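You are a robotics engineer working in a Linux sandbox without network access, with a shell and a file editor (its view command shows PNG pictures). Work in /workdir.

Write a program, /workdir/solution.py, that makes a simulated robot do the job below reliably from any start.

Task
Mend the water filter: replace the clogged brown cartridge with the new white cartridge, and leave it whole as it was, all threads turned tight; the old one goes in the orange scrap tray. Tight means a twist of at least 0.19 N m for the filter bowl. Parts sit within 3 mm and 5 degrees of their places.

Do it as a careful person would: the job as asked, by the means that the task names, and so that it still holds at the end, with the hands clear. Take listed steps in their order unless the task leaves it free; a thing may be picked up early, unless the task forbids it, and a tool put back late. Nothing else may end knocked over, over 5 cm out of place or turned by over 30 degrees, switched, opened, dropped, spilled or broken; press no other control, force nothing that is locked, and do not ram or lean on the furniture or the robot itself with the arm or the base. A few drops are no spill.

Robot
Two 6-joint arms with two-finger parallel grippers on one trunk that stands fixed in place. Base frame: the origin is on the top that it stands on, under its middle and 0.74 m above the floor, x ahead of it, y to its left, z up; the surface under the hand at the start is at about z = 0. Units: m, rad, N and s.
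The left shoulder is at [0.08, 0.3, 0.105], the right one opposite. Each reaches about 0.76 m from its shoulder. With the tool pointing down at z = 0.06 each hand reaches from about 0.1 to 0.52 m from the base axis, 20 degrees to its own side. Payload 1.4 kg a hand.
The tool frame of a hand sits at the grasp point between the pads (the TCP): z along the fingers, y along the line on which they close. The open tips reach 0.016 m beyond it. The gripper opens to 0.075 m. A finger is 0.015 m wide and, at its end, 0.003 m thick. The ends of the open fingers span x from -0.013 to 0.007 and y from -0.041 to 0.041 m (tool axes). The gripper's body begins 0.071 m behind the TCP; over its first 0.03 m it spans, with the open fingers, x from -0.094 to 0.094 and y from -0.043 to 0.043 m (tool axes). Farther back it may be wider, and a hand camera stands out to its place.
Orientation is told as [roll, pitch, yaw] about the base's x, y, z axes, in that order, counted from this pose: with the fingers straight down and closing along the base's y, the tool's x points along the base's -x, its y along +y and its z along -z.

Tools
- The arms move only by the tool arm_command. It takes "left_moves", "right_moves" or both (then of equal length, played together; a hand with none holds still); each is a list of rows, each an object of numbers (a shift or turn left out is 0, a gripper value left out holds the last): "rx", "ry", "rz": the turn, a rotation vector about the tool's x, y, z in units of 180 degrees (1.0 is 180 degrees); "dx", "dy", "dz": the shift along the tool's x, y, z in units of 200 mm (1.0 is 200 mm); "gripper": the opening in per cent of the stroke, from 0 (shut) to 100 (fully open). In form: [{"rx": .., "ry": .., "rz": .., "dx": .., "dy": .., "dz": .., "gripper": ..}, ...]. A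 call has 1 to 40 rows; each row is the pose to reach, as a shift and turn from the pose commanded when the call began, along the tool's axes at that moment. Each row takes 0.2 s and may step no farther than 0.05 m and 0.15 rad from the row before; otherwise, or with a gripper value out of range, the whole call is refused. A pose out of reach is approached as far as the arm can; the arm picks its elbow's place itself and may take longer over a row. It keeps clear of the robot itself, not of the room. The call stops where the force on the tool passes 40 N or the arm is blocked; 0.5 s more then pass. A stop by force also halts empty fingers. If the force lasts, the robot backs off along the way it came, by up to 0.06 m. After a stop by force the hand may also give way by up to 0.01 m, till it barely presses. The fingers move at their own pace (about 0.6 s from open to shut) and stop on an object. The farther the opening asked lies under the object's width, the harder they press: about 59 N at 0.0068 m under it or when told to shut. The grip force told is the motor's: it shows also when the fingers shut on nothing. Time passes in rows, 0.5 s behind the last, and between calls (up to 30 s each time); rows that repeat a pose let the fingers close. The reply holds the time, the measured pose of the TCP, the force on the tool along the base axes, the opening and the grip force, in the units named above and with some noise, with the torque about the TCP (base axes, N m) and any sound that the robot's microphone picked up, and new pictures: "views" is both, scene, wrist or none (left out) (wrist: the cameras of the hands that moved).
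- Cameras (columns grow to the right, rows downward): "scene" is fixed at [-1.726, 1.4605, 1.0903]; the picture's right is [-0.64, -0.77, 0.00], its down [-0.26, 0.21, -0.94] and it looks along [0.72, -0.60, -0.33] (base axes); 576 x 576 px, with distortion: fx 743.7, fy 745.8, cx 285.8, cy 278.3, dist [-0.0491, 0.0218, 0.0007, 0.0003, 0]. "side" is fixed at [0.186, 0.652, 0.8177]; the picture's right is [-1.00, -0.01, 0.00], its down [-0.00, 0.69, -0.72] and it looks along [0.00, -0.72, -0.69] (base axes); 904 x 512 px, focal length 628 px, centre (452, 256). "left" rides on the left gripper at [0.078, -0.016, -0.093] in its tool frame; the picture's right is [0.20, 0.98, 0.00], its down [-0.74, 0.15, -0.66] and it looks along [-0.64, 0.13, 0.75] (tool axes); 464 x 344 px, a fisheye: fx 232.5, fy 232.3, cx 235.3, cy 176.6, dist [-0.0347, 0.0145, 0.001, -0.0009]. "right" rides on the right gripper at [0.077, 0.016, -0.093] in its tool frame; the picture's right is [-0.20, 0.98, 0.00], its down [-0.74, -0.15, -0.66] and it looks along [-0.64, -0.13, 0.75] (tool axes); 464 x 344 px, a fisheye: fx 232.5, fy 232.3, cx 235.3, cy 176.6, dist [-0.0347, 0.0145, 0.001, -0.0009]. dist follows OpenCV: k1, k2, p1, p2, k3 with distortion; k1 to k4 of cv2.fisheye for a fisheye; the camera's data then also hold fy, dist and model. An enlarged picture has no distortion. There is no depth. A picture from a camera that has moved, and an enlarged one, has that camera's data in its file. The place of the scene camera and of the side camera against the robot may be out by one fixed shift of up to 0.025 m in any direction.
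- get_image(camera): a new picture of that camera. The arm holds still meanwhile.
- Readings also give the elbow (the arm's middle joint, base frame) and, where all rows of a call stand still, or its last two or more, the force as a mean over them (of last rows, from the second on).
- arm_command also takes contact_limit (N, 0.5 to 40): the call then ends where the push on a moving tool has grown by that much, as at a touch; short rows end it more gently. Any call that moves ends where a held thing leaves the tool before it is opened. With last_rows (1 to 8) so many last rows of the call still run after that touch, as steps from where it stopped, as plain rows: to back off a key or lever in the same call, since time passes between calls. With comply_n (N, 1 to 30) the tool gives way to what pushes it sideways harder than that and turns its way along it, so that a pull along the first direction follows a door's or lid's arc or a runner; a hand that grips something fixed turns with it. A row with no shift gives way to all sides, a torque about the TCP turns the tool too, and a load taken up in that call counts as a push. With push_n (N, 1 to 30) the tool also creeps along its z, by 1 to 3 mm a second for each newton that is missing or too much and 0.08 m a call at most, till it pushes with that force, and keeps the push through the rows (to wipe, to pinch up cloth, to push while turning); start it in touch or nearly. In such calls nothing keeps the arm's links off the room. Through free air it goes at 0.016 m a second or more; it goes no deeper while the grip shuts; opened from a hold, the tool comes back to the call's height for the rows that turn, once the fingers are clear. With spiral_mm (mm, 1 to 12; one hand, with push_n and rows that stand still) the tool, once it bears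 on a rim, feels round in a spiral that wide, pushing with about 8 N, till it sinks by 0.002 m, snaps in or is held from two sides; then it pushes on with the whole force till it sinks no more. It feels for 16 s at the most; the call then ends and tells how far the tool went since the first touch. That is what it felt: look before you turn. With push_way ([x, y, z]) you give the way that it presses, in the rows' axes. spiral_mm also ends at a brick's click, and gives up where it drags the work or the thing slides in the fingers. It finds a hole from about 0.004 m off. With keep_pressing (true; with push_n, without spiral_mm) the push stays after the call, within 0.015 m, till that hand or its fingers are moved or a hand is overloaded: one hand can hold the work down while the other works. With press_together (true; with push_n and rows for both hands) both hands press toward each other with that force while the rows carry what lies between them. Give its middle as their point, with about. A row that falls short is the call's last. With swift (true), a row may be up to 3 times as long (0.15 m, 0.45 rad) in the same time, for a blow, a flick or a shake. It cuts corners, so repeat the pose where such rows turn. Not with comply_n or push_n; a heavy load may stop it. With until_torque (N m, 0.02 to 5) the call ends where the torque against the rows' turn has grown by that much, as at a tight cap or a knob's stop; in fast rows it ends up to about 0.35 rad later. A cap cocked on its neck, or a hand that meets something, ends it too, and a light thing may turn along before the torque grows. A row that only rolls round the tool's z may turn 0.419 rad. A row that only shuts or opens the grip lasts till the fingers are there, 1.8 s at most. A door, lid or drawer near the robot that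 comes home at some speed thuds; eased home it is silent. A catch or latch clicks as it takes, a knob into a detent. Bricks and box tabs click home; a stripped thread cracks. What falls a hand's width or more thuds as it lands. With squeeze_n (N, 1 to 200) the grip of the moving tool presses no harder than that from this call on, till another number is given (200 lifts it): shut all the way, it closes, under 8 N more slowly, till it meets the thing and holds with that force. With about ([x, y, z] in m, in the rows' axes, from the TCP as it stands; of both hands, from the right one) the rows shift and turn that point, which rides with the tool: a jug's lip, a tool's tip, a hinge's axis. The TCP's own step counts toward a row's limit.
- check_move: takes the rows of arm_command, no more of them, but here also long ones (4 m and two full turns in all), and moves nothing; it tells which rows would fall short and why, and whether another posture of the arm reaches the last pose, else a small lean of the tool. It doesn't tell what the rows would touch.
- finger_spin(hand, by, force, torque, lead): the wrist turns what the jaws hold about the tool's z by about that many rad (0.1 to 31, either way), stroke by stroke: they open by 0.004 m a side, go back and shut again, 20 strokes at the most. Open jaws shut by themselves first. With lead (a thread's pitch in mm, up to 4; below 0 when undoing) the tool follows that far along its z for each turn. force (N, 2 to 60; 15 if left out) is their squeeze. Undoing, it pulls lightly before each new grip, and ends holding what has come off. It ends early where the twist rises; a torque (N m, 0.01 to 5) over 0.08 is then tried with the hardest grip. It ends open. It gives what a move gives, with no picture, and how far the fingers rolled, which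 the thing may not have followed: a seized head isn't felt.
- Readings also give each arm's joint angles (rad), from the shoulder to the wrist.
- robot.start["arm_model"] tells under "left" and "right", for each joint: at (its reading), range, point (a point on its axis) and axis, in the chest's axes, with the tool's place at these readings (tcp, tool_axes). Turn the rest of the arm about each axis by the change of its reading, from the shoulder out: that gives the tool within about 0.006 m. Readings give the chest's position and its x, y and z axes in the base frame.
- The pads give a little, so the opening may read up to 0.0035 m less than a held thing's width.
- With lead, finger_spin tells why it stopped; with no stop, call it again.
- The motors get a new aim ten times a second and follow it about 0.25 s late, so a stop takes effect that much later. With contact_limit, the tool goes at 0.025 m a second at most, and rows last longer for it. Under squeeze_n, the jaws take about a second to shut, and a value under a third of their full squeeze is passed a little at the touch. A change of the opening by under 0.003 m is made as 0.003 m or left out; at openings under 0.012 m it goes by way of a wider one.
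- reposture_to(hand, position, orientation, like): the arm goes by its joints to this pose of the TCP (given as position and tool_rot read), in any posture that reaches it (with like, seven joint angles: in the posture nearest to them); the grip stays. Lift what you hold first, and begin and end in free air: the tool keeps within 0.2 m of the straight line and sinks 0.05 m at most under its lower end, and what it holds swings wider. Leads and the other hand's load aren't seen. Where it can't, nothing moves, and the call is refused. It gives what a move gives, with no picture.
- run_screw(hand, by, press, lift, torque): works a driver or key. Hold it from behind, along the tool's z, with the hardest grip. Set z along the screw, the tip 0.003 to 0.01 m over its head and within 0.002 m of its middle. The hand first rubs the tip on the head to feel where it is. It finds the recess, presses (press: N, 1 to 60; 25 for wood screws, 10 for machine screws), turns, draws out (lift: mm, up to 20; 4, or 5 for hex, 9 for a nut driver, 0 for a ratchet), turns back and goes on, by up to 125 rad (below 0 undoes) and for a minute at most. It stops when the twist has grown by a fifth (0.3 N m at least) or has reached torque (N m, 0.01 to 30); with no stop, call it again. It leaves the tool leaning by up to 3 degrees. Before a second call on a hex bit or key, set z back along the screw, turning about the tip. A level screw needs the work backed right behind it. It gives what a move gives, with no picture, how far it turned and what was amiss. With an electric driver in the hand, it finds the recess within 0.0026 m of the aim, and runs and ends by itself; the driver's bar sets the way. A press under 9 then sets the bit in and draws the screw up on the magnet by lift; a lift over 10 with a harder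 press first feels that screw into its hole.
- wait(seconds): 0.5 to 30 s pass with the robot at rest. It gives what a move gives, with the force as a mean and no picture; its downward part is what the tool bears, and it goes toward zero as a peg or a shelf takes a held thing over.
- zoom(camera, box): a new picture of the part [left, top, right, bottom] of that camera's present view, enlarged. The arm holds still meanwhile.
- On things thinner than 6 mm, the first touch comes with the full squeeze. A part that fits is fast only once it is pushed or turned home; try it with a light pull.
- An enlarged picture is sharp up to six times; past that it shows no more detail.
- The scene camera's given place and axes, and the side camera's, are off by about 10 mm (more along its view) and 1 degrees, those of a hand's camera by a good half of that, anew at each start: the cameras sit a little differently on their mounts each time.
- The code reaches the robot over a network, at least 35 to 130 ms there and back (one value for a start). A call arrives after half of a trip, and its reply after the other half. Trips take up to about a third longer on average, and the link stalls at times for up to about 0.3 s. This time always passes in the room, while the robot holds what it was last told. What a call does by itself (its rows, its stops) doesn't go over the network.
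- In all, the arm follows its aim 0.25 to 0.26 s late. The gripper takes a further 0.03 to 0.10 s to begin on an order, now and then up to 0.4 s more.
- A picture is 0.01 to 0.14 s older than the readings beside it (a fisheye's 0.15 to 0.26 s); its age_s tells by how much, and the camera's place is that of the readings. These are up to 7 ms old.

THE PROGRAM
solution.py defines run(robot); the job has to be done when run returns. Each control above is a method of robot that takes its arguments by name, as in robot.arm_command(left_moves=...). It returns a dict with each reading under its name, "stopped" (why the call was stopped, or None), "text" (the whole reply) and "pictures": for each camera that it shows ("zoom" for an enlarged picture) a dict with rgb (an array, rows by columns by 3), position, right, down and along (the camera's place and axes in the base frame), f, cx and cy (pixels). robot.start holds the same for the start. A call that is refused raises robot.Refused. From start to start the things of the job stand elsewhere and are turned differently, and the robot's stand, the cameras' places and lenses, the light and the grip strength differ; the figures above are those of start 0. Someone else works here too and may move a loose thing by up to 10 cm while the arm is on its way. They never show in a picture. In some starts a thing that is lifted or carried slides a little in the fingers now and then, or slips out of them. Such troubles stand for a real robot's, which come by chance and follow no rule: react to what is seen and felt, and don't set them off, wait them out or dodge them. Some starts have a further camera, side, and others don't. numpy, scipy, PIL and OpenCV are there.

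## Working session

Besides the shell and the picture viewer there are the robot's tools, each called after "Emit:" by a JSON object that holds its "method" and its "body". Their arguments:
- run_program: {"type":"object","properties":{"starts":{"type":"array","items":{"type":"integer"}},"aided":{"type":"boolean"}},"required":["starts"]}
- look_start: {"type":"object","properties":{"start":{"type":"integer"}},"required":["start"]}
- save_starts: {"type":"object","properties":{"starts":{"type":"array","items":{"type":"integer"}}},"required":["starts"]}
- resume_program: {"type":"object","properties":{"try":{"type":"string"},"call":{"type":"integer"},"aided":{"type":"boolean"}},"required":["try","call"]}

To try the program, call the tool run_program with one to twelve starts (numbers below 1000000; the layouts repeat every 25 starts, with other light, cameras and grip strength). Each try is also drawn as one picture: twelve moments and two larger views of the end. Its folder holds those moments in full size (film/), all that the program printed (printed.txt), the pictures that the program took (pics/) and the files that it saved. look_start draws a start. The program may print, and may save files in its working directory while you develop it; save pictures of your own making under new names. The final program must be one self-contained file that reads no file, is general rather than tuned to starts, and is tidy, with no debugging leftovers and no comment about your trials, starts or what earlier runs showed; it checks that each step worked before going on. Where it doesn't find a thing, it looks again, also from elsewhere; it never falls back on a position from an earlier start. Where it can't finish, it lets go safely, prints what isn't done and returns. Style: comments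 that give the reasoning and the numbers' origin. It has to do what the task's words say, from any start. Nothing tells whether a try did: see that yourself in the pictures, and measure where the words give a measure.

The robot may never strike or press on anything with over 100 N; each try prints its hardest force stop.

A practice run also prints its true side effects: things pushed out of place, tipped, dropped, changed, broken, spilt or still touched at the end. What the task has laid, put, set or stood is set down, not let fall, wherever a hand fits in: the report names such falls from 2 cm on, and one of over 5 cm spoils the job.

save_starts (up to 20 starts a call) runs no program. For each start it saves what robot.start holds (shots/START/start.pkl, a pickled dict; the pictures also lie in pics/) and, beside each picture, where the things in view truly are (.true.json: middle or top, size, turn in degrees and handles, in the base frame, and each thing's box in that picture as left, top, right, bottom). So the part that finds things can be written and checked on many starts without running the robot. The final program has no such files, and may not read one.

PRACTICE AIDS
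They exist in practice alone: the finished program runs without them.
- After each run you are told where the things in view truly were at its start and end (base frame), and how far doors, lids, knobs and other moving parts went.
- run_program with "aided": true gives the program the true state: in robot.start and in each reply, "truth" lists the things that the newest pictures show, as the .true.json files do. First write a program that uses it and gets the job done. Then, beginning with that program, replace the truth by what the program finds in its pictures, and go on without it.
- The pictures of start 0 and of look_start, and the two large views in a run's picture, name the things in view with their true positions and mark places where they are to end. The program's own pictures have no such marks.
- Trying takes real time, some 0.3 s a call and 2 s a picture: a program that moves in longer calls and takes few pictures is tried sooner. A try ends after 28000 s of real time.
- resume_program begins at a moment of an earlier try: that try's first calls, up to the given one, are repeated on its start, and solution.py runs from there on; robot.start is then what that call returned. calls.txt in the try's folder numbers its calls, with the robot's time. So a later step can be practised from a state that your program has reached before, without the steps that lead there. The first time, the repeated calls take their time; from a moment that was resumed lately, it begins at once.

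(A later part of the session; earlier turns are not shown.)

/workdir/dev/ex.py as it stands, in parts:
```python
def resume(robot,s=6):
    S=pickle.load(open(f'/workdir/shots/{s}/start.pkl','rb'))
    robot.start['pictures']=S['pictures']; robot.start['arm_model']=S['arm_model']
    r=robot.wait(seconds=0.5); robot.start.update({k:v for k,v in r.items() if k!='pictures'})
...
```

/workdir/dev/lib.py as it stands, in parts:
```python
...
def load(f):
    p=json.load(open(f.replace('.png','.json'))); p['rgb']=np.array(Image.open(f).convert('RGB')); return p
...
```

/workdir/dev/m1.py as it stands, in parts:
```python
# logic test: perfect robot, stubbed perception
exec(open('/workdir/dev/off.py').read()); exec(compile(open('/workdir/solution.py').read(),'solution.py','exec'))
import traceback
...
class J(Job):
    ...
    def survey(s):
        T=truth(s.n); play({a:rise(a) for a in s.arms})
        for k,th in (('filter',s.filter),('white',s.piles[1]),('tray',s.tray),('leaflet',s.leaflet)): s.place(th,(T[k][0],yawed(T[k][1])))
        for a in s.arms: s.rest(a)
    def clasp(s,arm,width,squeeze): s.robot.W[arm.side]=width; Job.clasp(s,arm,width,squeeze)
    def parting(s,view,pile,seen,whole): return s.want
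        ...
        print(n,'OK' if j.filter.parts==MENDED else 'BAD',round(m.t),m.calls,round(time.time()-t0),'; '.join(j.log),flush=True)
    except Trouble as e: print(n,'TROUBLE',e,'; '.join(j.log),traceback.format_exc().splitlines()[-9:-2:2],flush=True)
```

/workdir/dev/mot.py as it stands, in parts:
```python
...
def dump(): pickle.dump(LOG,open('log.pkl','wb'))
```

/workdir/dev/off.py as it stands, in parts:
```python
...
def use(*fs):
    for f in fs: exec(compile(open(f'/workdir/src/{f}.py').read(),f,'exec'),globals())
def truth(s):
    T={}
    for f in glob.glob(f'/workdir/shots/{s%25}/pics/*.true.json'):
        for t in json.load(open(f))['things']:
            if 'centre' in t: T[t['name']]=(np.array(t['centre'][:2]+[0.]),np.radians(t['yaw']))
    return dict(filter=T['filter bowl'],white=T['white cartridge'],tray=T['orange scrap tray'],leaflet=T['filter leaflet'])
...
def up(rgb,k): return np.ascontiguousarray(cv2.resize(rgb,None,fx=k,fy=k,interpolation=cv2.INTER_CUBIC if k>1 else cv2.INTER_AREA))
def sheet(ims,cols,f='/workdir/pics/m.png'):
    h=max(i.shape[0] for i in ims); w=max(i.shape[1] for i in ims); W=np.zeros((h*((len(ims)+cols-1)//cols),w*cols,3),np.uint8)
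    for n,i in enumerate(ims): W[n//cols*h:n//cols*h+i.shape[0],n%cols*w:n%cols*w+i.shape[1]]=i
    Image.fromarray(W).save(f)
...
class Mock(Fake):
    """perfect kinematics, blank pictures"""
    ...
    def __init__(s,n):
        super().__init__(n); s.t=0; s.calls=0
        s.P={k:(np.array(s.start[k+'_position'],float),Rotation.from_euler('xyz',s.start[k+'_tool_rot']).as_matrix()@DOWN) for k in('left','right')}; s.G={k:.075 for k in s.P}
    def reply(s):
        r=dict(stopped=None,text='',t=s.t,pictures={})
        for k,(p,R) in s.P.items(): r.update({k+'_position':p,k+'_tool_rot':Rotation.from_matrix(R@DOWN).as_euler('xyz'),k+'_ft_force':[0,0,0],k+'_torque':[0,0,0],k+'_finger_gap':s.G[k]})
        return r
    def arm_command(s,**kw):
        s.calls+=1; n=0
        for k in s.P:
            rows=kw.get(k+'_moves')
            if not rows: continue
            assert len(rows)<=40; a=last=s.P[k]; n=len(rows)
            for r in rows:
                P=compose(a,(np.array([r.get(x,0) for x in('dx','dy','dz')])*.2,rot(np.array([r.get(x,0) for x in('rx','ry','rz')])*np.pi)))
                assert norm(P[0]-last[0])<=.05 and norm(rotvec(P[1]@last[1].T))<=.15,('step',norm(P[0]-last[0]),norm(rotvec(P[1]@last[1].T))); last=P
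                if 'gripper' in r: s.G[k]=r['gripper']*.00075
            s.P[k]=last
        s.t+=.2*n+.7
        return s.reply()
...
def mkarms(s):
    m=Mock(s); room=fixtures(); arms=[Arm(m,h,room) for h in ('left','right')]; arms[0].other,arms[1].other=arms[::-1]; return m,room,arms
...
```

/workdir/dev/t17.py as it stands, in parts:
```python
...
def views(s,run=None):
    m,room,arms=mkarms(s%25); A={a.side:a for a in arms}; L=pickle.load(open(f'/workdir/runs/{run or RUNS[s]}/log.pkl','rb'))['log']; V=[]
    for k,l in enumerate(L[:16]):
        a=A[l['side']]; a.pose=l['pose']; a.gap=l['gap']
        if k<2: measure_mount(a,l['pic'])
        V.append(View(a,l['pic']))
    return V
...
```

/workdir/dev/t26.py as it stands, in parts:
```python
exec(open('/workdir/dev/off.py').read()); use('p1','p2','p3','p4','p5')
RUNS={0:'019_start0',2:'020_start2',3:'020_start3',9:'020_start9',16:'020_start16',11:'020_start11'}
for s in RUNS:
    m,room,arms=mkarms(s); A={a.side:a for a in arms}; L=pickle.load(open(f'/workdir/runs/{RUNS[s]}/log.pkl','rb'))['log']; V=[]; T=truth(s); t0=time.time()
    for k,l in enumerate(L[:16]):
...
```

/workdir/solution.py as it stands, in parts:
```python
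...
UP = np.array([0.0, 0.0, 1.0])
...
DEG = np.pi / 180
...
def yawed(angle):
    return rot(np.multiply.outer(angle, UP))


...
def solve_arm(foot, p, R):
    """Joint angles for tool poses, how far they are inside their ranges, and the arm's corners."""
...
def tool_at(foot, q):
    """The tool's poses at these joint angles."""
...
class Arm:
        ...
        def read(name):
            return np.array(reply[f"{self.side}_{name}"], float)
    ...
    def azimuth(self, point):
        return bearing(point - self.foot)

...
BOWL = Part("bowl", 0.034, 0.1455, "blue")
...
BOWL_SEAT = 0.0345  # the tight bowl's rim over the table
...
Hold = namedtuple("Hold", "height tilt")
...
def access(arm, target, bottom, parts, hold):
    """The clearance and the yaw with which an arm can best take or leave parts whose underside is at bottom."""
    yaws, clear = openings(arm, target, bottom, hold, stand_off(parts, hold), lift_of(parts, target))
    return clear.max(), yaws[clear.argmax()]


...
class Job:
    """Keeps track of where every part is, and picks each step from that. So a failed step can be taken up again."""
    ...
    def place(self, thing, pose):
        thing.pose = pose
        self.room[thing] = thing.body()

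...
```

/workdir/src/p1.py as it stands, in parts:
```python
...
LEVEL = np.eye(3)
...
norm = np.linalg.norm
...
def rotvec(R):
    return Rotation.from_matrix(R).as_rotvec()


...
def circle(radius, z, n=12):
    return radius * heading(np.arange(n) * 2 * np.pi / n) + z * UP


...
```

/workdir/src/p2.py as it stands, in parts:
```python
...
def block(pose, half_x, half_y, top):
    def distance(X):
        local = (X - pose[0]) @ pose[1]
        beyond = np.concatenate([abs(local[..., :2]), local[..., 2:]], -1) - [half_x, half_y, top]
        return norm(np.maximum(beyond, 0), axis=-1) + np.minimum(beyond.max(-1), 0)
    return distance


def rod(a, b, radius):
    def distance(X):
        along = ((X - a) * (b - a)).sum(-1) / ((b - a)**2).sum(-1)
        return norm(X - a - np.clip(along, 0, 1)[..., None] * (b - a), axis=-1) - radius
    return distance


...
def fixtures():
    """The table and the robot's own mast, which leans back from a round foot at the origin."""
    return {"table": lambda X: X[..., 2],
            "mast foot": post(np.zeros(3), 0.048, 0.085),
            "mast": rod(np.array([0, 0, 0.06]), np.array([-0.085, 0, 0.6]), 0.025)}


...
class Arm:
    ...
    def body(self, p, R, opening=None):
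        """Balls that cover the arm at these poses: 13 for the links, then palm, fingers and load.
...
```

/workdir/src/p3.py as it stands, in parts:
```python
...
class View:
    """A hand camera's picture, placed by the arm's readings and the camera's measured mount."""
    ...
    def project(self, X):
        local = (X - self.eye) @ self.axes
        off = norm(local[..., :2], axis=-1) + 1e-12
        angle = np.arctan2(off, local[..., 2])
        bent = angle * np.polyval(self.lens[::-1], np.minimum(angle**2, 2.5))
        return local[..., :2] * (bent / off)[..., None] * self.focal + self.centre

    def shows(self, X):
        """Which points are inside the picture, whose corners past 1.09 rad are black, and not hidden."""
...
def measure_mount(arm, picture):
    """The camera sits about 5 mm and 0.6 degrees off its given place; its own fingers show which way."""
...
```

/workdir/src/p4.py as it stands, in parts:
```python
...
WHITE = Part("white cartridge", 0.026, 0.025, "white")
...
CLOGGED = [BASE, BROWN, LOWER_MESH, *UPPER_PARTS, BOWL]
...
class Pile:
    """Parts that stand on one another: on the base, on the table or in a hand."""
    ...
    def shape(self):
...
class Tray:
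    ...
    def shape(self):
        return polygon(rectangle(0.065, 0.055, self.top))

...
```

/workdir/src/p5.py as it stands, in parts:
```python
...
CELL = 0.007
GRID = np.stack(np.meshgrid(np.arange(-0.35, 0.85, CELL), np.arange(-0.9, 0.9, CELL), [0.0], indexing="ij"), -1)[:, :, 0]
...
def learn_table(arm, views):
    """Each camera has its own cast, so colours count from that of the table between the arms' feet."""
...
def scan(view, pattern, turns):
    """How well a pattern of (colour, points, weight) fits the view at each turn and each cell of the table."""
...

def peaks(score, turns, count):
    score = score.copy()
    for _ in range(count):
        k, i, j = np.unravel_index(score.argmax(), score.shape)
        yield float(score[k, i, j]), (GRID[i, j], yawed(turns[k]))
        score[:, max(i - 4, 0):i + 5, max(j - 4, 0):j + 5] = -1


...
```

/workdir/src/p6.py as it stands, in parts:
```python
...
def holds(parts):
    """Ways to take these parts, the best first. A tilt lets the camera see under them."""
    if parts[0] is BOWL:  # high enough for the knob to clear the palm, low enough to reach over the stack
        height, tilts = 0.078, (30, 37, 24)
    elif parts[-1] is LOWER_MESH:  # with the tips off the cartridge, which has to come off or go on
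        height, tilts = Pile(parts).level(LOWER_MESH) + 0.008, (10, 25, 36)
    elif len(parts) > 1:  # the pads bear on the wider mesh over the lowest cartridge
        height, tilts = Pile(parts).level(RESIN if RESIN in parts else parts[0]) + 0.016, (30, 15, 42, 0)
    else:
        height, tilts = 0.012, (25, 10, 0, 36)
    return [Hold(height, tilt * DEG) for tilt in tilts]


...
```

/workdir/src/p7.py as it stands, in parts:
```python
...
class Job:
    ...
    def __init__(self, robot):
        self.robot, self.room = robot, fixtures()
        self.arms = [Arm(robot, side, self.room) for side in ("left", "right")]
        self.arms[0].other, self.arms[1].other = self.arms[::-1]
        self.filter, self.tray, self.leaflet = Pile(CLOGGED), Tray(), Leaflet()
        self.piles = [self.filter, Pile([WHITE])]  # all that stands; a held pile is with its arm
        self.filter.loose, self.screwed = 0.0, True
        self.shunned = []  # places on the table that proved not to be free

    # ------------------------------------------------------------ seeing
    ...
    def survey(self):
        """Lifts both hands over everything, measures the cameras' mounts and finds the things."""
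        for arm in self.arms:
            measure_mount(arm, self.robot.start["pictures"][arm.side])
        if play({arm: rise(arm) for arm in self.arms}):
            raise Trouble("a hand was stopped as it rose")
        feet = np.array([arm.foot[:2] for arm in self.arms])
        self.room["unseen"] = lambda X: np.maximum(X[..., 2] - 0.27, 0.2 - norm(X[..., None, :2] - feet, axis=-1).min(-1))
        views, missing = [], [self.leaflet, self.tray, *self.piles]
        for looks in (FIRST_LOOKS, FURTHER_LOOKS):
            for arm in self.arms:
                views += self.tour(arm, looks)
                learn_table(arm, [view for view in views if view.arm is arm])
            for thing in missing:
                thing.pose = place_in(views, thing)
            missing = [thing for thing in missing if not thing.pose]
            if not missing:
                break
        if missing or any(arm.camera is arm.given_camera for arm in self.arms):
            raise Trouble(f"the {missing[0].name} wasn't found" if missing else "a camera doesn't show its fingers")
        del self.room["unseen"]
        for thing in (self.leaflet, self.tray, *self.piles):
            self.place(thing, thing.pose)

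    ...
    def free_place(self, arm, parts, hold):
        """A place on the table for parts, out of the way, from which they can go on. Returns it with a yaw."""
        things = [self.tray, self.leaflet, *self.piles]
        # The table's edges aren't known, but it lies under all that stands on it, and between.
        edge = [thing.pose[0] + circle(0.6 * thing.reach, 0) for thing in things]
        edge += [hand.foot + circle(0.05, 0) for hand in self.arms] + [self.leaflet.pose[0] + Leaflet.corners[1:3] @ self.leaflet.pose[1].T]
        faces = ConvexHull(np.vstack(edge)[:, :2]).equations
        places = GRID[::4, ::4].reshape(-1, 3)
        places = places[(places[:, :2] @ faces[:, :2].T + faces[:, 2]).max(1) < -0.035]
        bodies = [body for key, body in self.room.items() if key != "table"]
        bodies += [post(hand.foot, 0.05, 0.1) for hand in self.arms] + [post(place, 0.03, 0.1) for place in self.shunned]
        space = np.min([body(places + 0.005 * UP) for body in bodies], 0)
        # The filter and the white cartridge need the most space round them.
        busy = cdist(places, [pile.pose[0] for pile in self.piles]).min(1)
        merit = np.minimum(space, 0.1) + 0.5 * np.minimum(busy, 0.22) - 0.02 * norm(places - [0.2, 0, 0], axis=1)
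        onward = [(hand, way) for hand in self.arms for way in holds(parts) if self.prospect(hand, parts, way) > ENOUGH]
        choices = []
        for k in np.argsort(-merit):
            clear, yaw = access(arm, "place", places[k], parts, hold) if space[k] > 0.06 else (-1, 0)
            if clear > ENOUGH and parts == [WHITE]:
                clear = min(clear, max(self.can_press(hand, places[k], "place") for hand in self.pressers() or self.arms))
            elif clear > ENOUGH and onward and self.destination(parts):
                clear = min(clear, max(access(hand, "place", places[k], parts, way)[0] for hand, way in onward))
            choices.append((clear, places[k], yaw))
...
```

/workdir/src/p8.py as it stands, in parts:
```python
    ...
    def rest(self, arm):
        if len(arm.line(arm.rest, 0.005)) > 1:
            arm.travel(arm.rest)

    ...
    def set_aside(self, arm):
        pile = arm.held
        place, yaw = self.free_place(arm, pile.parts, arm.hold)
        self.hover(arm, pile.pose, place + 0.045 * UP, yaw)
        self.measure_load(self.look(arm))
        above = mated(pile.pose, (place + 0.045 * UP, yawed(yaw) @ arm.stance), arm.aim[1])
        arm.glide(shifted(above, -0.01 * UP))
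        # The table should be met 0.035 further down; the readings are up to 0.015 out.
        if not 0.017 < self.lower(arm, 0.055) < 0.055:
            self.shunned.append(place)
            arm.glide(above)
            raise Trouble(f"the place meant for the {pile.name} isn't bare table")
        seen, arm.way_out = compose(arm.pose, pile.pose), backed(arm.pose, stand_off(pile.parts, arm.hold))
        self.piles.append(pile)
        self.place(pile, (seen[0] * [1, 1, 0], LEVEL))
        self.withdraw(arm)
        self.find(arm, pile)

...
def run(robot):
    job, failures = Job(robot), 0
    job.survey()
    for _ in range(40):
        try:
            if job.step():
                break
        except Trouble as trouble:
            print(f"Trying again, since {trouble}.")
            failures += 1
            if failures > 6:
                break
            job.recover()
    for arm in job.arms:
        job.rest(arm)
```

```bash
cd /workdir && wc -l src/p*.py && python3 - <<'EOF'
s=open('dev/off.py').read()
s=s.replace("""            s.P[k]=last
        s.t+=""","""                if s.fr:
                    foot=np.array(s.start['arm_model'][k]['point'][0])*[1,1,0]; qa=solve_arm(foot,*P)[0]; f=s.fr*np.array([.2,.24,.2,.75,.68,.75])*DEG
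                    s.Q[k]=np.clip(s.Q.get(k,qa),qa-f,qa+f); s.R[k]=tool_at(foot,s.Q[k])
            s.P[k]=last
        s.t+=""").replace("s.t=0; s.calls=0","s.t=0; s.calls=0; s.fr=1; s.Q={}; s.R={}").replace("for k,(p,R) in s.P.items(): r.update","for k,(p,R) in {**s.P,**s.R}.items(): r.update")
open('dev/off.py','w').write(s)
EOF
cat > dev/m2.py <<'EOF'
exec(open('/workdir/dev/off.py').read()); exec(compile(open('/workdir/solution.py').read(),'solution.py','exec'))
for n in map(int,sys.argv[1:]):
    j=Job(Mock(n)); T=truth(n)
    for k,th in (('filter',j.filter),('white',j.piles[1]),('tray',j.tray),('leaflet',j.leaflet)): j.place(th,(T[k][0],yawed(T[k][1])))
    out=[]
    for a in j.arms:
        for tilt in (24,30,37,45,52,60):
            c,y=access(a,j.filter,j.filter.pose[0]+BOWL_SEAT*UP,[BOWL],Hold(.078,tilt*DEG)); out.append('%s%d:%d(%d)'%(a.side[0],tilt,c*1000,(y-a.azimuth(j.filter.pose[0]))/DEG))
    print(n,j.filter.pose[0][:2],' '.join(out))
EOF
python3 dev/m2.py $(seq 0 24)
```

```text
  159 src/p1.py
  273 src/p2.py
  201 src/p3.py
  136 src/p4.py
  103 src/p5.py
   93 src/p6.py
  231 src/p7.py
  328 src/p8.py
 1524 total
0 [ 0.165 -0.17 ] l24:-135(0) l30:-76(0) l37:-5(0) l45:35(0) l52:35(0) l60:35(0) r24:-39(0) r30:-14(0) r37:-46(-18) r45:-112(-18) r52:-204(-36) r60:-233(-45)
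1 [ 0.4   -0.279] l24:-504(0) l30:-441(0) l37:-364(0) l45:-276(0) l52:-198(0) l60:-111(0) r24:10(0) r30:35(0) r37:35(0) r45:35(0) r52:35(0) r60:35(0)
2 [ 0.4   -0.279] l24:-504(0) l30:-441(0) l37:-364(0) l45:-276(0) l52:-198(0) l60:-111(0) r24:10(0) r30:35(0) r37:35(0) r45:35(0) r52:35(0) r60:35(0)
3 [0.165 0.23 ] l24:-84(0) l30:-142(-9) l37:-268(45) l45:-286(-45) l52:-316(-36) l60:-407(-27) r24:-243(0) r30:-182(0) r37:-109(0) r45:-22(0) r52:35(0) r60:35(0)
4 [0.165 0.13 ] l24:-14(0) l30:21(9) l37:29(18) l45:18(18) l52:11(18) l60:-65(-18) r24:-120(0) r30:-27(0) r37:35(0) r45:35(0) r52:35(0) r60:35(0)
5 [0.165 0.13 ] l24:-14(0) l30:21(9) l37:29(18) l45:18(18) l52:11(18) l60:-65(-18) r24:-120(0) r30:-27(0) r37:35(0) r45:35(0) r52:35(0) r60:35(0)
6 [0.165 0.03 ] l24:20(0) l30:35(0) l37:35(0) l45:35(0) l52:34(9) l60:34(9) r24:7(0) r30:35(0) r37:35(0) r45:35(0) r52:35(0) r60:35(0)
7 [ 0.165 -0.07 ] l24:-29(0) l30:35(0) l37:35(0) l45:35(0) l52:35(0) l60:35(0) r24:12(0) r30:35(0) r37:35(0) r45:34(-9) r52:34(-18) r60:34(-27)
8 [0.165 0.13 ] l24:-14(0) l30:21(9) l37:29(18) l45:18(18) l52:11(18) l60:-65(-18) r24:-120(0) r30:-27(0) r37:35(0) r45:35(0) r52:35(0) r60:35(0)
9 [0.165 0.23 ] l24:-84(0) l30:-142(-9) l37:-268(45) l45:-286(-45) l52:-316(-36) l60:-407(-27) r24:-243(0) r30:-182(0) r37:-109(0) r45:-22(0) r52:35(0) r60:35(0)
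10 [0.165 0.13 ] l24:-14(0) l30:21(9) l37:29(18) l45:18(18) l52:11(18) l60:-65(-18) r24:-120(0) r30:-27(0) r37:35(0) r45:35(0) r52:35(0) r60:35(0)
11 [0.165 0.13 ] l24:-14(0) l30:21(9) l37:29(18) l45:18(18) l52:11(18) l60:-65(-18) r24:-120(0) r30:-27(0) r37:35(0) r45:35(0) r52:35(0) r60:35(0)
12 [0.165 0.13 ] l24:-14(0) l30:21(9) l37:29(18) l45:18(18) l52:11(18) l60:-65(-18) r24:-120(0) r30:-27(0) r37:35(0) r45:35(0) r52:35(0) r60:35(0)
13 [0.165 0.03 ] l24:20(0) l30:35(0) l37:35(0) l45:35(0) l52:34(9) l60:34(9) r24:7(0) r30:35(0) r37:35(0) r45:35(0) r52:35(0) r60:35(0)
14 [ 0.165 -0.17 ] l24:-135(0) l30:-76(0) l37:-5(0) l45:35(0) l52:35(0) l60:35(0) r24:-39(0) r30:-14(0) r37:-46(-18) r45:-112(-18) r52:-204(-36) r60:-233(-45)
15 [0.165 0.13 ] l24:-14(0) l30:21(9) l37:29(18) l45:18(18) l52:11(18) l60:-65(-18) r24:-120(0) r30:-27(0) r37:35(0) r45:35(0) r52:35(0) r60:35(0)
16 [ 0.165 -0.07 ] l24:-29(0) l30:35(0) l37:35(0) l45:35(0) l52:35(0) l60:35(0) r24:12(0) r30:35(0) r37:35(0) r45:34(-9) r52:34(-18) r60:34(-27)
17 [ 0.165 -0.07 ] l24:-29(0) l30:35(0) l37:35(0) l45:35(0) l52:35(0) l60:35(0) r24:12(0) r30:35(0) r37:35(0) r45:34(-9) r52:34(-18) r60:34(-27)
18 [0.165 0.03 ] l24:20(0) l30:35(0) l37:35(0) l45:35(0) l52:34(9) l60:34(9) r24:7(0) r30:35(0) r37:35(0) r45:35(0) r52:35(0) r60:35(0)
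19 [0.165 0.23 ] l24:-84(0) l30:-142(-9) l37:-268(45) l45:-286(-45) l52:-316(-36) l60:-407(-27) r24:-243(0) r30:-182(0) r37:-109(0) r45:-22(0) r52:35(0) r60:35(0)
20 [0.165 0.23 ] l24:-84(0) l30:-142(-9) l37:-268(45) l45:-286(-45) l52:-316(-36) l60:-407(-27) r24:-243(0) r30:-182(0) r37:-109(0) r45:-22(0) r52:35(0) r60:35(0)
21 [0.165 0.13 ] l24:-14(0) l30:21(9) l37:29(18) l45:18(18) l52:11(18) l60:-65(-18) r24:-120(0) r30:-27(0) r37:35(0) r45:35(0) r52:35(0) r60:35(0)
22 [0.165 0.23 ] l24:-84(0) l30:-142(-9) l37:-268(45) l45:-286(-45) l52:-316(-36) l60:-407(-27) r24:-243(0) r30:-182(0) r37:-109(0) r45:-22(0) r52:35(0) r60:35(0)
23 [0.165 0.13 ] l24:-14(0) l30:21(9) l37:29(18) l45:18(18) l52:11(18) l60:-65(-18) r24:-120(0) r30:-27(0) r37:35(0) r45:35(0) r52:35(0) r60:35(0)
24 [0.165 0.13 ] l24:-14(0) l30:21(9) l37:29(18) l45:18(18) l52:11(18) l60:-65(-18) r24:-120(0) r30:-27(0) r37:35(0) r45:35(0) r52:35(0) r60:35(0)
```

```bash
cd /workdir && python3 - <<'EOF'
def sub(f,a,b,n=1):
    s=open('src/'+f).read(); assert s.count(a)>=1,(f,a); open('src/'+f,'w').write(s.replace(a,b) if n==0 else s.replace(a,b,n))
sub('p6.py','''    if parts[0] is BOWL:  # high enough for the knob to clear the palm, low enough to reach over the stack
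        height, tilts = 0.078, (30, 37, 24)
    elif parts[-1]''','''    if parts[0] is BOWL:  # as low as it goes with the cap and the knob 0.011 from the palm
        return [Hold(height, tilt * DEG) for height, tilt in ((0.075, 30), (0.07, 37), (0.065, 45), (0.058, 52), (0.047, 60))]
    if parts[-1]''')
EOF
./b.sh p1.py p2.py p3.py p4.py p5.py p6.py p7.py p8.py; (python3 dev/m1.py $(seq 0 12) > /tmp/a.txt 2>&1 &  python3 dev/m1.py $(seq 13 24) > /tmp/b.txt 2>&1; wait); cat /tmp/a.txt /tmp/b.txt | cut -c1-420
```

```text
0 TROUBLE there is no free place for the white cartridge l take bowl t45; aside(0.21,0.05); l take resin t30; aside(0.07,0.11); r take white t0 ['  File "/workdir/dev/m1.py", line 17, in set_aside', '                          ~~~~~~~~~~~~~^^^^^^^', '    place, yaw = self.free_place(arm, pile.parts, arm.hold)', '  File "solution.py", line 1161, in free_place']
1 OK 428 223 4 r take bowl t30; aside(0.21,0.08); r take resin t30; aside(0.41,-0.48); r take brown t10; r take white t10; r take resin t30; r take bowl t30; r tight -90
2 OK 433 224 5 r take bowl t30; aside(0.13,0.16); r take resin t30; aside(0.21,-0.20); r take brown t10; r take white t25; r take resin t15; r take bowl t30; r tight -90
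3 TROUBLE there is no free place for the lower mesh r take bowl t52; aside(0.29,0.05); r take resin t42; aside(0.15,0.08); l take white t25; aside(0.07,-0.14); l take brown t10 ['  File "/workdir/dev/m1.py", line 17, in set_aside', '                          ~~~~~~~~~~~~~^^^^^^^', '    place, yaw = self.free_place(arm, pile.parts, arm.hold)', '  File "solution.py", line 1161, in free_place']
4 OK 452 231 4 r take bowl t37; aside(0.29,0.02); r take resin t30; aside(0.29,0.19); l take brown t10; l take white t10; l take resin t30; r take bowl t37; r tight -90
5 TROUBLE there is no free place for the resin cartridge r take bowl t37; aside(0.04,-0.12); r take resin t30 ['  File "/workdir/dev/m1.py", line 17, in set_aside', '                          ~~~~~~~~~~~~~^^^^^^^', '    place, yaw = self.free_place(arm, pile.parts, arm.hold)', '  File "solution.py", line 1161, in free_place']
6 OK 452 229 4 l take bowl t30; aside(0.29,0.22); l take resin t30; aside(0.32,0.05); l take brown t10; r take white t25; l take resin t30; l take bowl t30; l tight -90
7 OK 498 242 8 l take bowl t30; aside(0.21,0.14); l take resin t30; aside(0.18,-0.23); r take white t25; aside(0.07,0.14); l take brown t10; l take white t10; l take resin t30; r take bowl t30; r tight -90
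8 OK 450 230 4 r take bowl t37; aside(0.29,-0.00); r take resin t30; aside(0.29,0.16); l take brown t10; l take white t10; l take resin t30; r take bowl t37; r tight -90
9 TROUBLE there is no free place for the bowl r take bowl t52 ['  File "/workdir/dev/m1.py", line 17, in set_aside', '                          ~~~~~~~~~~~~~^^^^^^^', '    place, yaw = self.free_place(arm, pile.parts, arm.hold)', '  File "solution.py", line 1161, in free_place']
10 TROUBLE there is no free place for the resin cartridge r take bowl t37; aside(0.24,-0.03); r take resin t30 ['  File "/workdir/dev/m1.py", line 17, in set_aside', '                          ~~~~~~~~~~~~~^^^^^^^', '    place, yaw = self.free_place(arm, pile.parts, arm.hold)', '  File "solution.py", line 1161, in free_place']
11 TROUBLE there is no free place for the white cartridge r take bowl t37; aside(0.04,-0.12); r take resin t30; aside(0.29,0.02); l take white t25 ['  File "/workdir/dev/m1.py", line 17, in set_aside', '                          ~~~~~~~~~~~~~^^^^^^^', '    place, yaw = self.free_place(arm, pile.parts, arm.hold)', '  File "solution.py", line 1161, in free_place']
12 OK 459 232 5 r take bowl t37; aside(0.32,0.02); r take resin t30; aside(0.32,0.19); l take brown t10; r take white t25; r take resin t30; r take bowl t37; r tight -90
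13 OK 500 247 6 l take bowl t30; aside(0.27,0.19); l take resin t30; aside(0.24,-0.12); r take white t0; aside(0.10,-0.12); l take brown t10; r take white t10; l take resin t30; l take bowl t30; l tight -90
14 TROUBLE there is no free place for the brown cartridge l take bowl t45; aside(0.21,0.11); l take resin t30; aside(0.10,0.14); r take white t25; aside(0.15,-0.00); r take brown t10 ['  File "/workdir/dev/m1.py", line 17, in set_aside', '                          ~~~~~~~~~~~~~^^^^^^^', '    place, yaw = self.free_place(arm, pile.parts, arm.hold)', '  File "solution.py", line 1161, in free_place']
15 TROUBLE there is no free place for the bowl r take bowl t37 ['  File "/workdir/dev/m1.py", line 17, in set_aside', '                          ~~~~~~~~~~~~~^^^^^^^', '    place, yaw = self.free_place(arm, pile.parts, arm.hold)', '  File "solution.py", line 1161, in free_place']
16 OK 494 241 6 l take bowl t30; aside(0.21,0.16); l take resin t30; aside(0.29,0.02); r take white t10; aside(0.07,0.11); l take brown t10; l take white t10; r take resin t30; r take bowl t30; r tight -90
17 TROUBLE there is no free place for the white cartridge l take bowl t30; aside(0.18,0.14); l take resin t30; aside(0.21,-0.23); r take white t0 ['  File "/workdir/dev/m1.py", line 17, in set_aside', '                          ~~~~~~~~~~~~~^^^^^^^', '    place, yaw = self.free_place(arm, pile.parts, arm.hold)', '  File "solution.py", line 1161, in free_place']
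18 OK 488 239 9 l take bowl t30; aside(0.15,-0.14); l take resin t30; aside(0.21,0.19); r take white t25; aside(0.29,-0.09); l take brown t10; l take white t10; r take resin t30; l take bowl t30; l tight -90
19 TROUBLE there is no free place for the resin cartridge r take bowl t52; aside(0.18,0.02); r take resin t42 ['  File "/workdir/dev/m1.py", line 17, in set_aside', '                          ~~~~~~~~~~~~~^^^^^^^', '    place, yaw = self.free_place(arm, pile.parts, arm.hold)', '  File "solution.py", line 1161, in free_place']
20 OK 512 303 5 r take bowl t52; aside(0.10,-0.09); r take resin t42; aside(0.21,0.08); l take brown t10; l take white t10; r take resin t42; r take bowl t52; r tight -45
21 OK 479 243 6 r take bowl t37; aside(0.04,-0.12); r take resin t30; aside(0.27,-0.00); l take white t36; aside(0.24,0.36); l take brown t10; l take white t10; l take resin t30; r take bowl t37; r tight -90
22 TROUBLE there is no free place for the resin cartridge r take bowl t52; aside(0.21,0.08); r take resin t42 ['  File "/workdir/dev/m1.py", line 17, in set_aside', '                          ~~~~~~~~~~~~~^^^^^^^', '    place, yaw = self.free_place(arm, pile.parts, arm.hold)', '  File "solution.py", line 1161, in free_place']
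23 OK 457 232 7 r take bowl t37; aside(0.21,-0.03); r take resin t30; aside(0.13,-0.14); l take brown t10; l take white t10; l take resin t15; r take bowl t37; r tight -90
24 OK 451 230 5 r take bowl t37; aside(0.29,0.05); r take resin t30; aside(0.07,-0.09); l take brown t10; l take white t10; r take resin t30; r take bowl t37; r tight -90
```

```bash
cd /workdir && cat > dev/t27.py <<'EOF'
exec(open('/workdir/dev/off.py').read()); use('p1','p2','p3','p4','p5')
RUNS={0:'019_start0',2:'020_start2',3:'020_start3',9:'020_start9',16:'020_start16',11:'020_start11'}
ims=[]
for s in RUNS:
    m,room,arms=mkarms(s); A={a.side:a for a in arms}; L=pickle.load(open(f'/workdir/runs/{RUNS[s]}/log.pkl','rb'))['log']; V=[]; T=truth(s); t0=time.time()
    for k,l in enumerate(L[:16]):
        a=A[l['side']]
        if k<2: measure_mount(a,l['pic']); continue
        V.append(View(a,l['pic']))
    for a in arms: learn_table(a,[v for v in V if v.arm is a])
    S=[];W=[];C=[]
    for v in V:
        S.append(scan(v,[('wood',np.zeros((1,3)),1)],np.zeros(1))[0]); sh=v.shows(GRID.reshape(-1,3)).reshape(GRID.shape[:2])
        W.append(sh/ norm(GRID-v.eye,axis=-1)**4); C.append(cv2.remap(v.rgb,v.project(GRID).astype(np.float32),None,cv2.INTER_LINEAR))
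    S,W,C=map(np.array,(S,W,C))
    wood=(S*W).sum(0)/(W.sum(0)+1e-6); col=np.take_along_axis(C,W.argmax(0)[None,...,None],0)[0]
    for im in (col,np.repeat(((wood+1)*127).astype(np.uint8)[...,None],3,2)):
        im=up(np.ascontiguousarray(im[::-1,::-1]),2)
        px=lambda p:(int((0.9-p[1])/CELL*2),int((0.85-p[0])/CELL*2))
        for n,(p,y) in T.items(): cv2.circle(im,px(p),4,(255,0,0),-1)
        for a in arms: cv2.circle(im,px(a.foot),6,(0,255,0),-1)
        cv2.circle(im,px([0,0]),6,(0,255,255),-1); cv2.putText(im,str(s),(5,20),0,.7,(255,255,0),2)
        ims.append(im)
sheet(ims,4)
EOF
python3 dev/t27.py
```

```text
(no output)
```

View /workdir/pics/m.png

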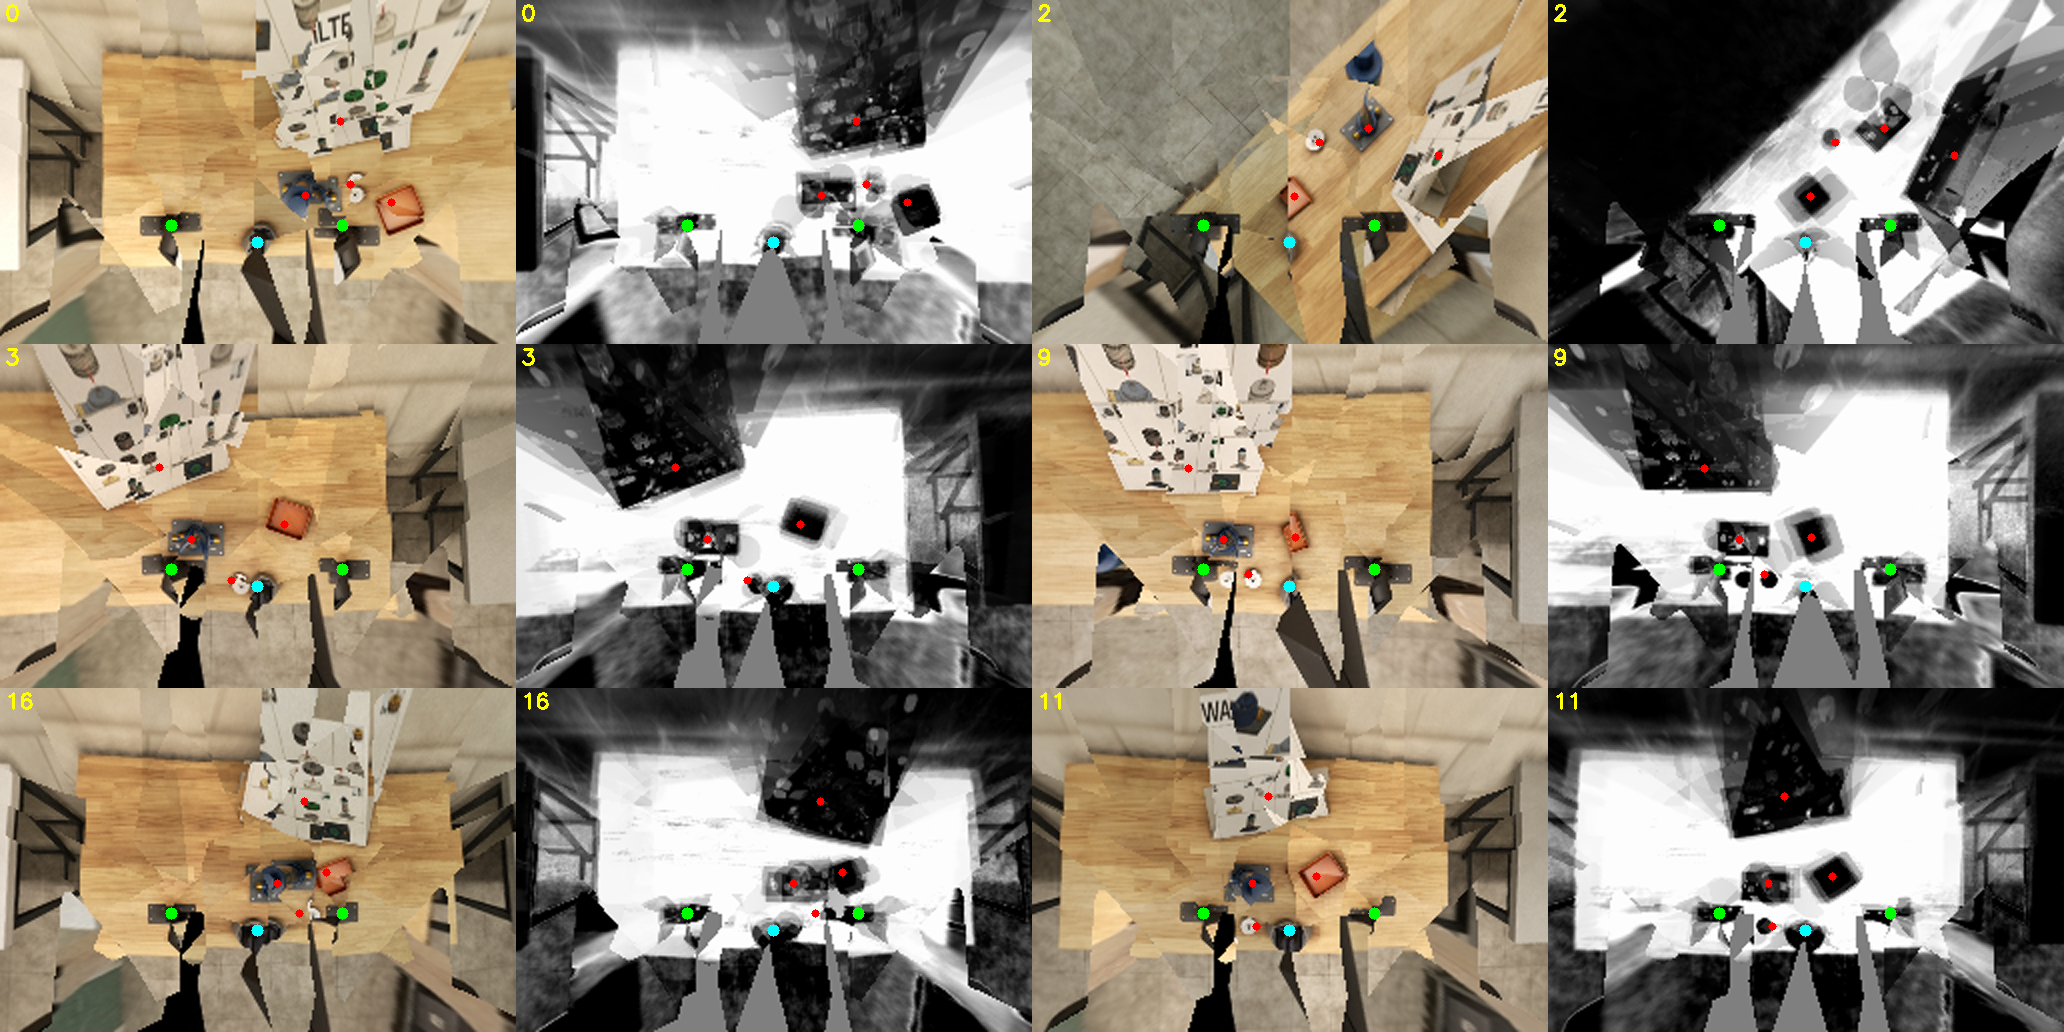

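```bash
cd /workdir && python3 - <<'EOF'
def sub(f,a,b,n=1):
    s=open('src/'+f).read(); assert s.count(a)>=1,(f,a); open('src/'+f,'w').write(s.replace(a,b) if n==0 else s.replace(a,b,n))
sub('p5.py','''def peaks(score''','''def bare_table(views):
    """Places with bare wood for 0.06 all round, where the nearer views count for more."""
    wood = [scan(view, [("wood", np.zeros((1, 3)), 1)], np.zeros(1))[0] for view in views]
    weights = [view.shows(GRID.reshape(-1, 3)).reshape(GRID.shape[:2]) / norm(GRID - view.eye, axis=-1)**4 for view in views]
    bare = cv2.blur(np.sum(np.multiply(wood, weights), 0) / (np.sum(weights, 0) + 1e-6), (3, 3)) > 0.3
    wide = CELL * cv2.distanceTransform(bare.astype(np.uint8), cv2.DIST_L2, 5) > 0.06
    return GRID[::4, ::4][wide[::4, ::4]]


def peaks(score''')
s=open('src/p7.py').read()
a=s.index('        things = [self.tray, self.leaflet, *self.piles]\n'); b=s.index('        onward = [(hand, way)')
s=s[:a]+'''        places = self.places[norm(self.places - arm.foot, axis=1) < 0.6]
        space = np.min([body(places + 0.005 * UP) for key, body in self.room.items() if key != "table"], 0)
        # The hands come at each thing from their arms' side.
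        lanes = np.min([rod(hand.foot, thing.pose[0], 0)(places) for hand in self.arms for thing in (self.tray, *self.piles)], 0)
        merit = np.minimum(space, 0.12) + np.minimum(lanes, 0.15) - 0.1 * norm(places - [0.25, 0, 0], axis=1)
'''+s[b:]
s=s.replace('''        self.shunned = []  # places on the table that proved not to be free
''','''        self.places = None  # where the table is bare
''').replace('''        del self.room["unseen"]
''','''        del self.room["unseen"]
        self.places = bare_table(views)
''')
open('src/p7.py','w').write(s)
sub('p8.py','self.shunned.append(place)','self.places = self.places[norm(self.places - place, axis=1) > 0.07]')
sub('p2.py','''            "mast": rod(np.array([0, 0, 0.06]), np.array([-0.085, 0, 0.6]), 0.025)}''','''            "mast": rod(np.array([0, 0, 0.06]), np.array([-0.085, 0, 0.6]), 0.025)}''')
s=open('dev/m1.py').read()
s=s.replace("        for a in s.arms: s.rest(a)\n    def clasp","""        G=GRID[::4,::4].reshape(-1,3); ok=(G[:,0]>0)&(G[:,0]<.53)&(abs(G[:,1])<.48)
        if s.n in(1,2): ok=(G[:,0]>0)&(G[:,0]*.82+G[:,1]*.72<.344-.07)&(G[:,1]>-.5)
        for a in s.arms: ok&=block((a.foot,LEVEL),.035,.1,1)(G)>.06
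        for k,b in s.room.items():
            if k!='table': ok&=b(G+.003*UP)>.075
        s.places=G[ok]
        for a in s.arms: s.rest(a)
    def clasp""").replace("traceback.format_exc().splitlines()[-9:-2:2]","[f.name for f in traceback.extract_tb(e.__traceback__)][2:]")
open('dev/m1.py','w').write(s)
EOF
cat > dev/all.sh <<'EOF'
cd /workdir; ./b.sh p1.py p2.py p3.py p4.py p5.py p6.py p7.py p8.py; (python3 dev/m1.py $(seq 0 12) > /tmp/a.txt 2>&1 &  python3 dev/m1.py $(seq 13 24) > /tmp/b.txt 2>&1; wait); cat /tmp/a.txt /tmp/b.txt | sed 's/ take//g; s/aside//g' | cut -c1-320
EOF
sh dev/all.sh
```

```text
0 OK 526 261 7 l bowl t45; (0.29,0.05); l resin t30; (0.41,0.16); r white t0; (0.15,0.11); r brown t10; (0.15,-0.00); l brown t10; r white t10; l resin t30; l bowl t45; l tight -90
1 OK 431 224 3 r bowl t30; (0.57,-0.40); r resin t30; (0.10,-0.12); r brown t10; r white t10; r resin t30; r bowl t37; r tight -90
2 OK 438 223 10 r bowl t30; (0.07,0.14); r resin t30; (0.57,-0.28); r brown t10; r white t25; r resin t30; r bowl t30; r tight -90
3 OK 539 316 7 r bowl t52; (0.43,-0.03); r resin t42; (0.46,-0.20); l white t25; (0.10,0.47); l brown t10; l white t10; r resin t42; r bowl t52; r tight -45
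4 OK 458 230 4 r bowl t37; (0.49,-0.14); r resin t30; (0.41,-0.34); l brown t10; l white t10; r resin t30; r bowl t37; r tight -90
5 OK 486 242 13 r bowl t37; (0.27,-0.31); r resin t30; (0.43,-0.34); l white t25; (0.21,0.36); l brown t10; l white t10; r resin t30; r bowl t37; r tight -90
6 OK 457 228 5 l bowl t30; (0.27,0.25); l resin t30; (0.38,0.36); l brown t10; r white t25; l resin t30; l bowl t30; l tight -90
7 OK 499 242 8 l bowl t30; (0.27,0.22); l resin t30; (0.43,0.22); r white t25; (0.15,0.14); l brown t10; l white t10; l resin t30; l bowl t30; r tight -90
8 OK 454 229 4 r bowl t37; (0.46,-0.12); r resin t30; (0.49,-0.28); l brown t10; l white t10; r resin t30; r bowl t37; r tight -90
9 OK 521 304 6 r bowl t52; (0.38,-0.00); r resin t42; (0.43,-0.17); l brown t10; r white t36; r resin t42; r bowl t52; r tight -45
10 OK 457 228 6 r bowl t37; (0.38,-0.28); r resin t30; (0.24,-0.45); l brown t10; l white t10; r resin t30; r bowl t37; r tight -90
11 OK 480 240 6 r bowl t37; (0.29,-0.26); r resin t30; (0.46,-0.28); l white t25; (0.24,0.39); l brown t10; l white t10; r resin t30; r bowl t37; r tight -90
12 OK 472 231 5 r bowl t37; (0.32,-0.31); r resin t30; (0.49,-0.26); l brown t10; l white t36; r resin t30; r bowl t37; r tight -90
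13 OK 496 245 11 l bowl t30; (0.27,0.36); l resin t30; (0.46,0.33); r white t0; (0.01,0.14); l brown t10; l white t25; l resin t30; l bowl t30; l tight -90
14 OK 527 259 8 l bowl t45; (0.27,0.14); l resin t30; (0.43,0.16); r white t25; (0.15,0.02); r brown t10; (0.13,0.14); l brown t10; r white t10; l resin t30; l bowl t45; l tight -90
15 OK 454 230 5 r bowl t37; (0.38,-0.12); r resin t30; (0.41,-0.28); l brown t10; l white t10; r resin t30; r bowl t37; r tight -90
16 OK 518 245 6 l bowl t30; (0.27,0.14); l resin t30; (0.41,0.22); r white t10; (0.13,0.14); l brown t10; r white t10; l resin t30; l bowl t30; r tight -90
17 OK 529 246 12 l bowl t30; (0.27,0.28); l resin t30; (0.43,0.28); r white t0; (0.15,0.13); l brown t10; r white t10; l resin t30; l bowl t30; r tight -90
18 OK 480 236 21 l bowl t30; (0.24,0.42); l resin t30; (0.41,0.47); r white t25; (0.15,-0.14); l brown t10; l white t10; l resin t30; l bowl t30; l tight -90
19 OK 544 321 16 r bowl t52; (0.32,-0.26); r resin t42; (0.35,-0.42); l white t25; (0.21,0.44); l brown t10; l white t10; r resin t42; r bowl t52; r tight -45
20 OK 510 302 6 r bowl t52; (0.41,-0.03); r resin t42; (0.43,-0.20); l brown t10; l white t10; r resin t42; r bowl t52; r tight -45
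21 OK 476 239 6 r bowl t37; (0.38,-0.12); r resin t30; (0.41,-0.28); l white t36; (0.21,0.39); l brown t10; l white t10; r resin t30; r bowl t37; r tight -90
22 OK 515 305 8 r bowl t52; (0.35,-0.14); r resin t42; (0.38,-0.31); l brown t10; l white t10; r resin t42; r bowl t52; r tight -45
23 OK 469 232 5 r bowl t37; (0.46,-0.20); r resin t30; (0.29,-0.40); l brown t10; r white t25; r resin t30; r bowl t37; r tight -90
24 OK 455 231 4 r bowl t37; (0.41,-0.12); r resin t30; (0.38,-0.31); l brown t10; l white t10; r resin t30; r bowl t37; r tight -90
```

```bash
cd /workdir && cat > src/dev0.py <<'EOF'


# DEV ONLY
import pickle, time, os, traceback, glob
np.set_printoptions(precision=1, suppress=True, linewidth=250)
PARTS={p.name:p for p in CLOGGED+[WHITE]}
class D: n=0; t=0; views=[]; out=None; truth=None; depth=0
def say(*a):
    D.out=D.out or open('dev.txt','w'); print('%4d %6.1f'%(D.n,D.t),' '*D.depth,*a,file=D.out,flush=True)
def mm(v): return '['+' '.join('%.1f'%(x*1000) for x in v)+']'
def dg(v): return '['+' '.join('%.1f'%(x/DEG) for x in v)+']'
def tstr(T,keys=None):
    return ' '.join('%s(%d %d %d t%d%s)'%(t['name'].replace('clogged ','').replace('filter ','').replace('orange scrap ','')[:4],*np.round(np.array(t['centre'])*1000),t['tilt'],' y%d'%t['yaw'] if 'bowl' in t['name'] else '') for t in sorted([t for t in T if 'centre' in t and 'leaflet' not in t['name']],key=lambda t:t['centre'][2]))
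class Proxy:
    def __init__(s,r): s.r=r; s.start=r.start; s.Refused=r.Refused
    def __getattr__(s,name):
        def f(**kw):
            D.n+=1; r=getattr(s.r,name)(**kw); D.t=r.get('t',D.t); D.last=r
            if 'truth' in r: D.truth=r['truth']
            if name=='check_move' and 'every row is in reach' not in r['text']: say('CHECK',r['text'][:300].replace('\n',' '))
            if name=='arm_command':
                extra=[l for l in r['text'].split('\n') if not any(l.startswith(k) for k in('t:','left_','right_','chest'))]
                if extra or r['stopped']: say('NOTE',r['stopped'],extra)
            return r
        return f
_play=play
def play(moves, gripper=None, **options):
    r=_play(moves,gripper,**options)
    for a in moves: say('.',a.side[0],'n%d'%len(moves[a]),'' if gripper is None else 'g%d'%gripper,options or '','p',mm(a.pose[0]),'aim-p',mm(a.aim[0]-a.pose[0]),dg(rotvec(a.aim[1]@a.pose[1].T)),'F',a.force,'T',mm(a.torque),'gap %.1f'%(a.gap*1000))
    return r
_fit=View.fit
def fit(s,shape,pose,spread,*a,**k):
    r=_fit(s,shape,pose,spread,*a,**k)
    if hasattr(s,'rec'):
        s.rec['fits'].append((vars(shape),pose,r.pose,r.match,r.length,[(vars(x),p) for x,p in s.screens],spread,a,k))
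        if not D.quiet: say('fit %.2f L%.2f'%(r.match,r.length),'at',mm(r.pose[0]),'moved',mm(r.pose[0]-pose[0]),'lean',dg(r.pose[1][:2,2]),'<-',traceback.extract_stack()[-2].name)
    return r
View.fit=fit; D.quiet=False
_look=Job.look
def look(s,arm,at=None):
    v=_look(s,arm,at); pic=dict(D.last['pictures'][arm.side])
    v.rec=dict(n=D.n,side=arm.side,pic=pic,gap=arm.gap,camera=arm.camera,given=arm.given_camera,tint=arm.table_tint,fits=[],truth=D.last.get('truth')); D.views.append(v.rec)
    if D.last.get('truth') and not D.quiet: say('LOOK',arm.side[0],tstr(D.last['truth']))
    return v
Job.look=look
def desc(x):
    if isinstance(x,Arm): return x.side
    if isinstance(x,(Pile,Tray)): return x.name
    if isinstance(x,Hold): return 'h%.3f/t%d'%(x.height,round(x.tilt/DEG))
    if isinstance(x,list): return '+'.join(p.name[:3] for p in x)
    if isinstance(x,float): return '%.4f'%x
    if isinstance(x,Part): return x.name
    return ''
def traced(name):
    g=getattr(Job,name)
    def f(s,*a):
        say('>',name,*[desc(x) for x in a]); D.depth+=1; q=D.quiet; D.quiet=q or name in('survey','seek')
        try: r=g(s,*a)
        except Trouble as e: say('! TROUBLE',e); raise
        finally: D.depth-=1; D.quiet=q
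        if name in('parting','lower','lifts'): say('<',name,desc(r) or r)
        return r
    setattr(Job,name,f)
for _n in 'survey seek take set_aside scrap stack pull_apart unscrew tighten recover parting lower lifts press withdraw close_in centre'.split(): traced(_n)
def pstate(p): return p and dict(vars(p),parts=[x.name for x in p.parts])
def pload(d):
    if not d: return None
    p=Pile([]); vars(p).update(d); p.parts=[PARTS[n] for n in d['parts']]; return p
SKIP=('robot','room','arms','filter','tray','leaflet','piles','other','held','hold')
_step=Job.step
def step(s):
    st=dict(n=D.n,start=s.robot.start,piles=[pstate(p) for p in s.piles],tray=s.tray.pose,leaflet=s.leaflet.pose,job={k:v for k,v in vars(s).items() if k not in SKIP},
            arms=[(pstate(a.held),a.hold and tuple(a.hold),{k:v for k,v in vars(a).items() if k not in SKIP}) for a in s.arms])
    pickle.dump(st,open('state_%d.pkl'%D.n,'wb')); say('STEP',[desc(p.parts) for p in s.piles],[a.held and desc(a.held.parts) for a in s.arms])
    if STOP_AT and STOP_AT(s): raise SystemExit
    return _step(s)
Job.step=step; STOP_AT=None
_run=run
def run(robot):
    r=Proxy(robot); t0=time.time()
    if robot.start.get('t',0)>1:
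        st=pickle.load(open(open('/workdir/resume.txt').read().strip(),'rb')); D.n=st['n']; r.start=st['start']
        def survey(s):
            s.piles=[pload(p) for p in st['piles']]; s.filter=s.piles[0]; s.tray.pose=st['tray']; s.leaflet.pose=st['leaflet']; vars(s).update(st['job'])
            for a,(h,hold,v) in zip(s.arms,st['arms']): vars(a).update(v); a.held=pload(h); a.hold=hold and Hold(*hold)
            for th in (s.tray,s.leaflet,*s.piles): s.place(th,th.pose)
        Job.survey=survey
    try: _run(r)
    except SystemExit: pass
    except Exception: say(traceback.format_exc()); print(traceback.format_exc()[-600:])
    finally: pickle.dump(D.views,open('views.pkl','wb')); say('END real %.0f cpu %.0f'%(time.time()-t0,time.process_time()))
EOF
cat > d.sh <<'EOF'
#!/bin/sh
cd /workdir; ./b.sh p1.py p2.py p3.py p4.py p5.py p6.py p7.py p8.py dev0.py "$@"; python3 -c "import solution"
EOF
chmod +x d.sh; sed -i 's/if failures > 6:/if failures > MAX_FAILURES:/' src/p8.py; echo 'MAX_FAILURES = 0' > src/x0.py; ./d.sh x0.py
```

```text
(no output)
```

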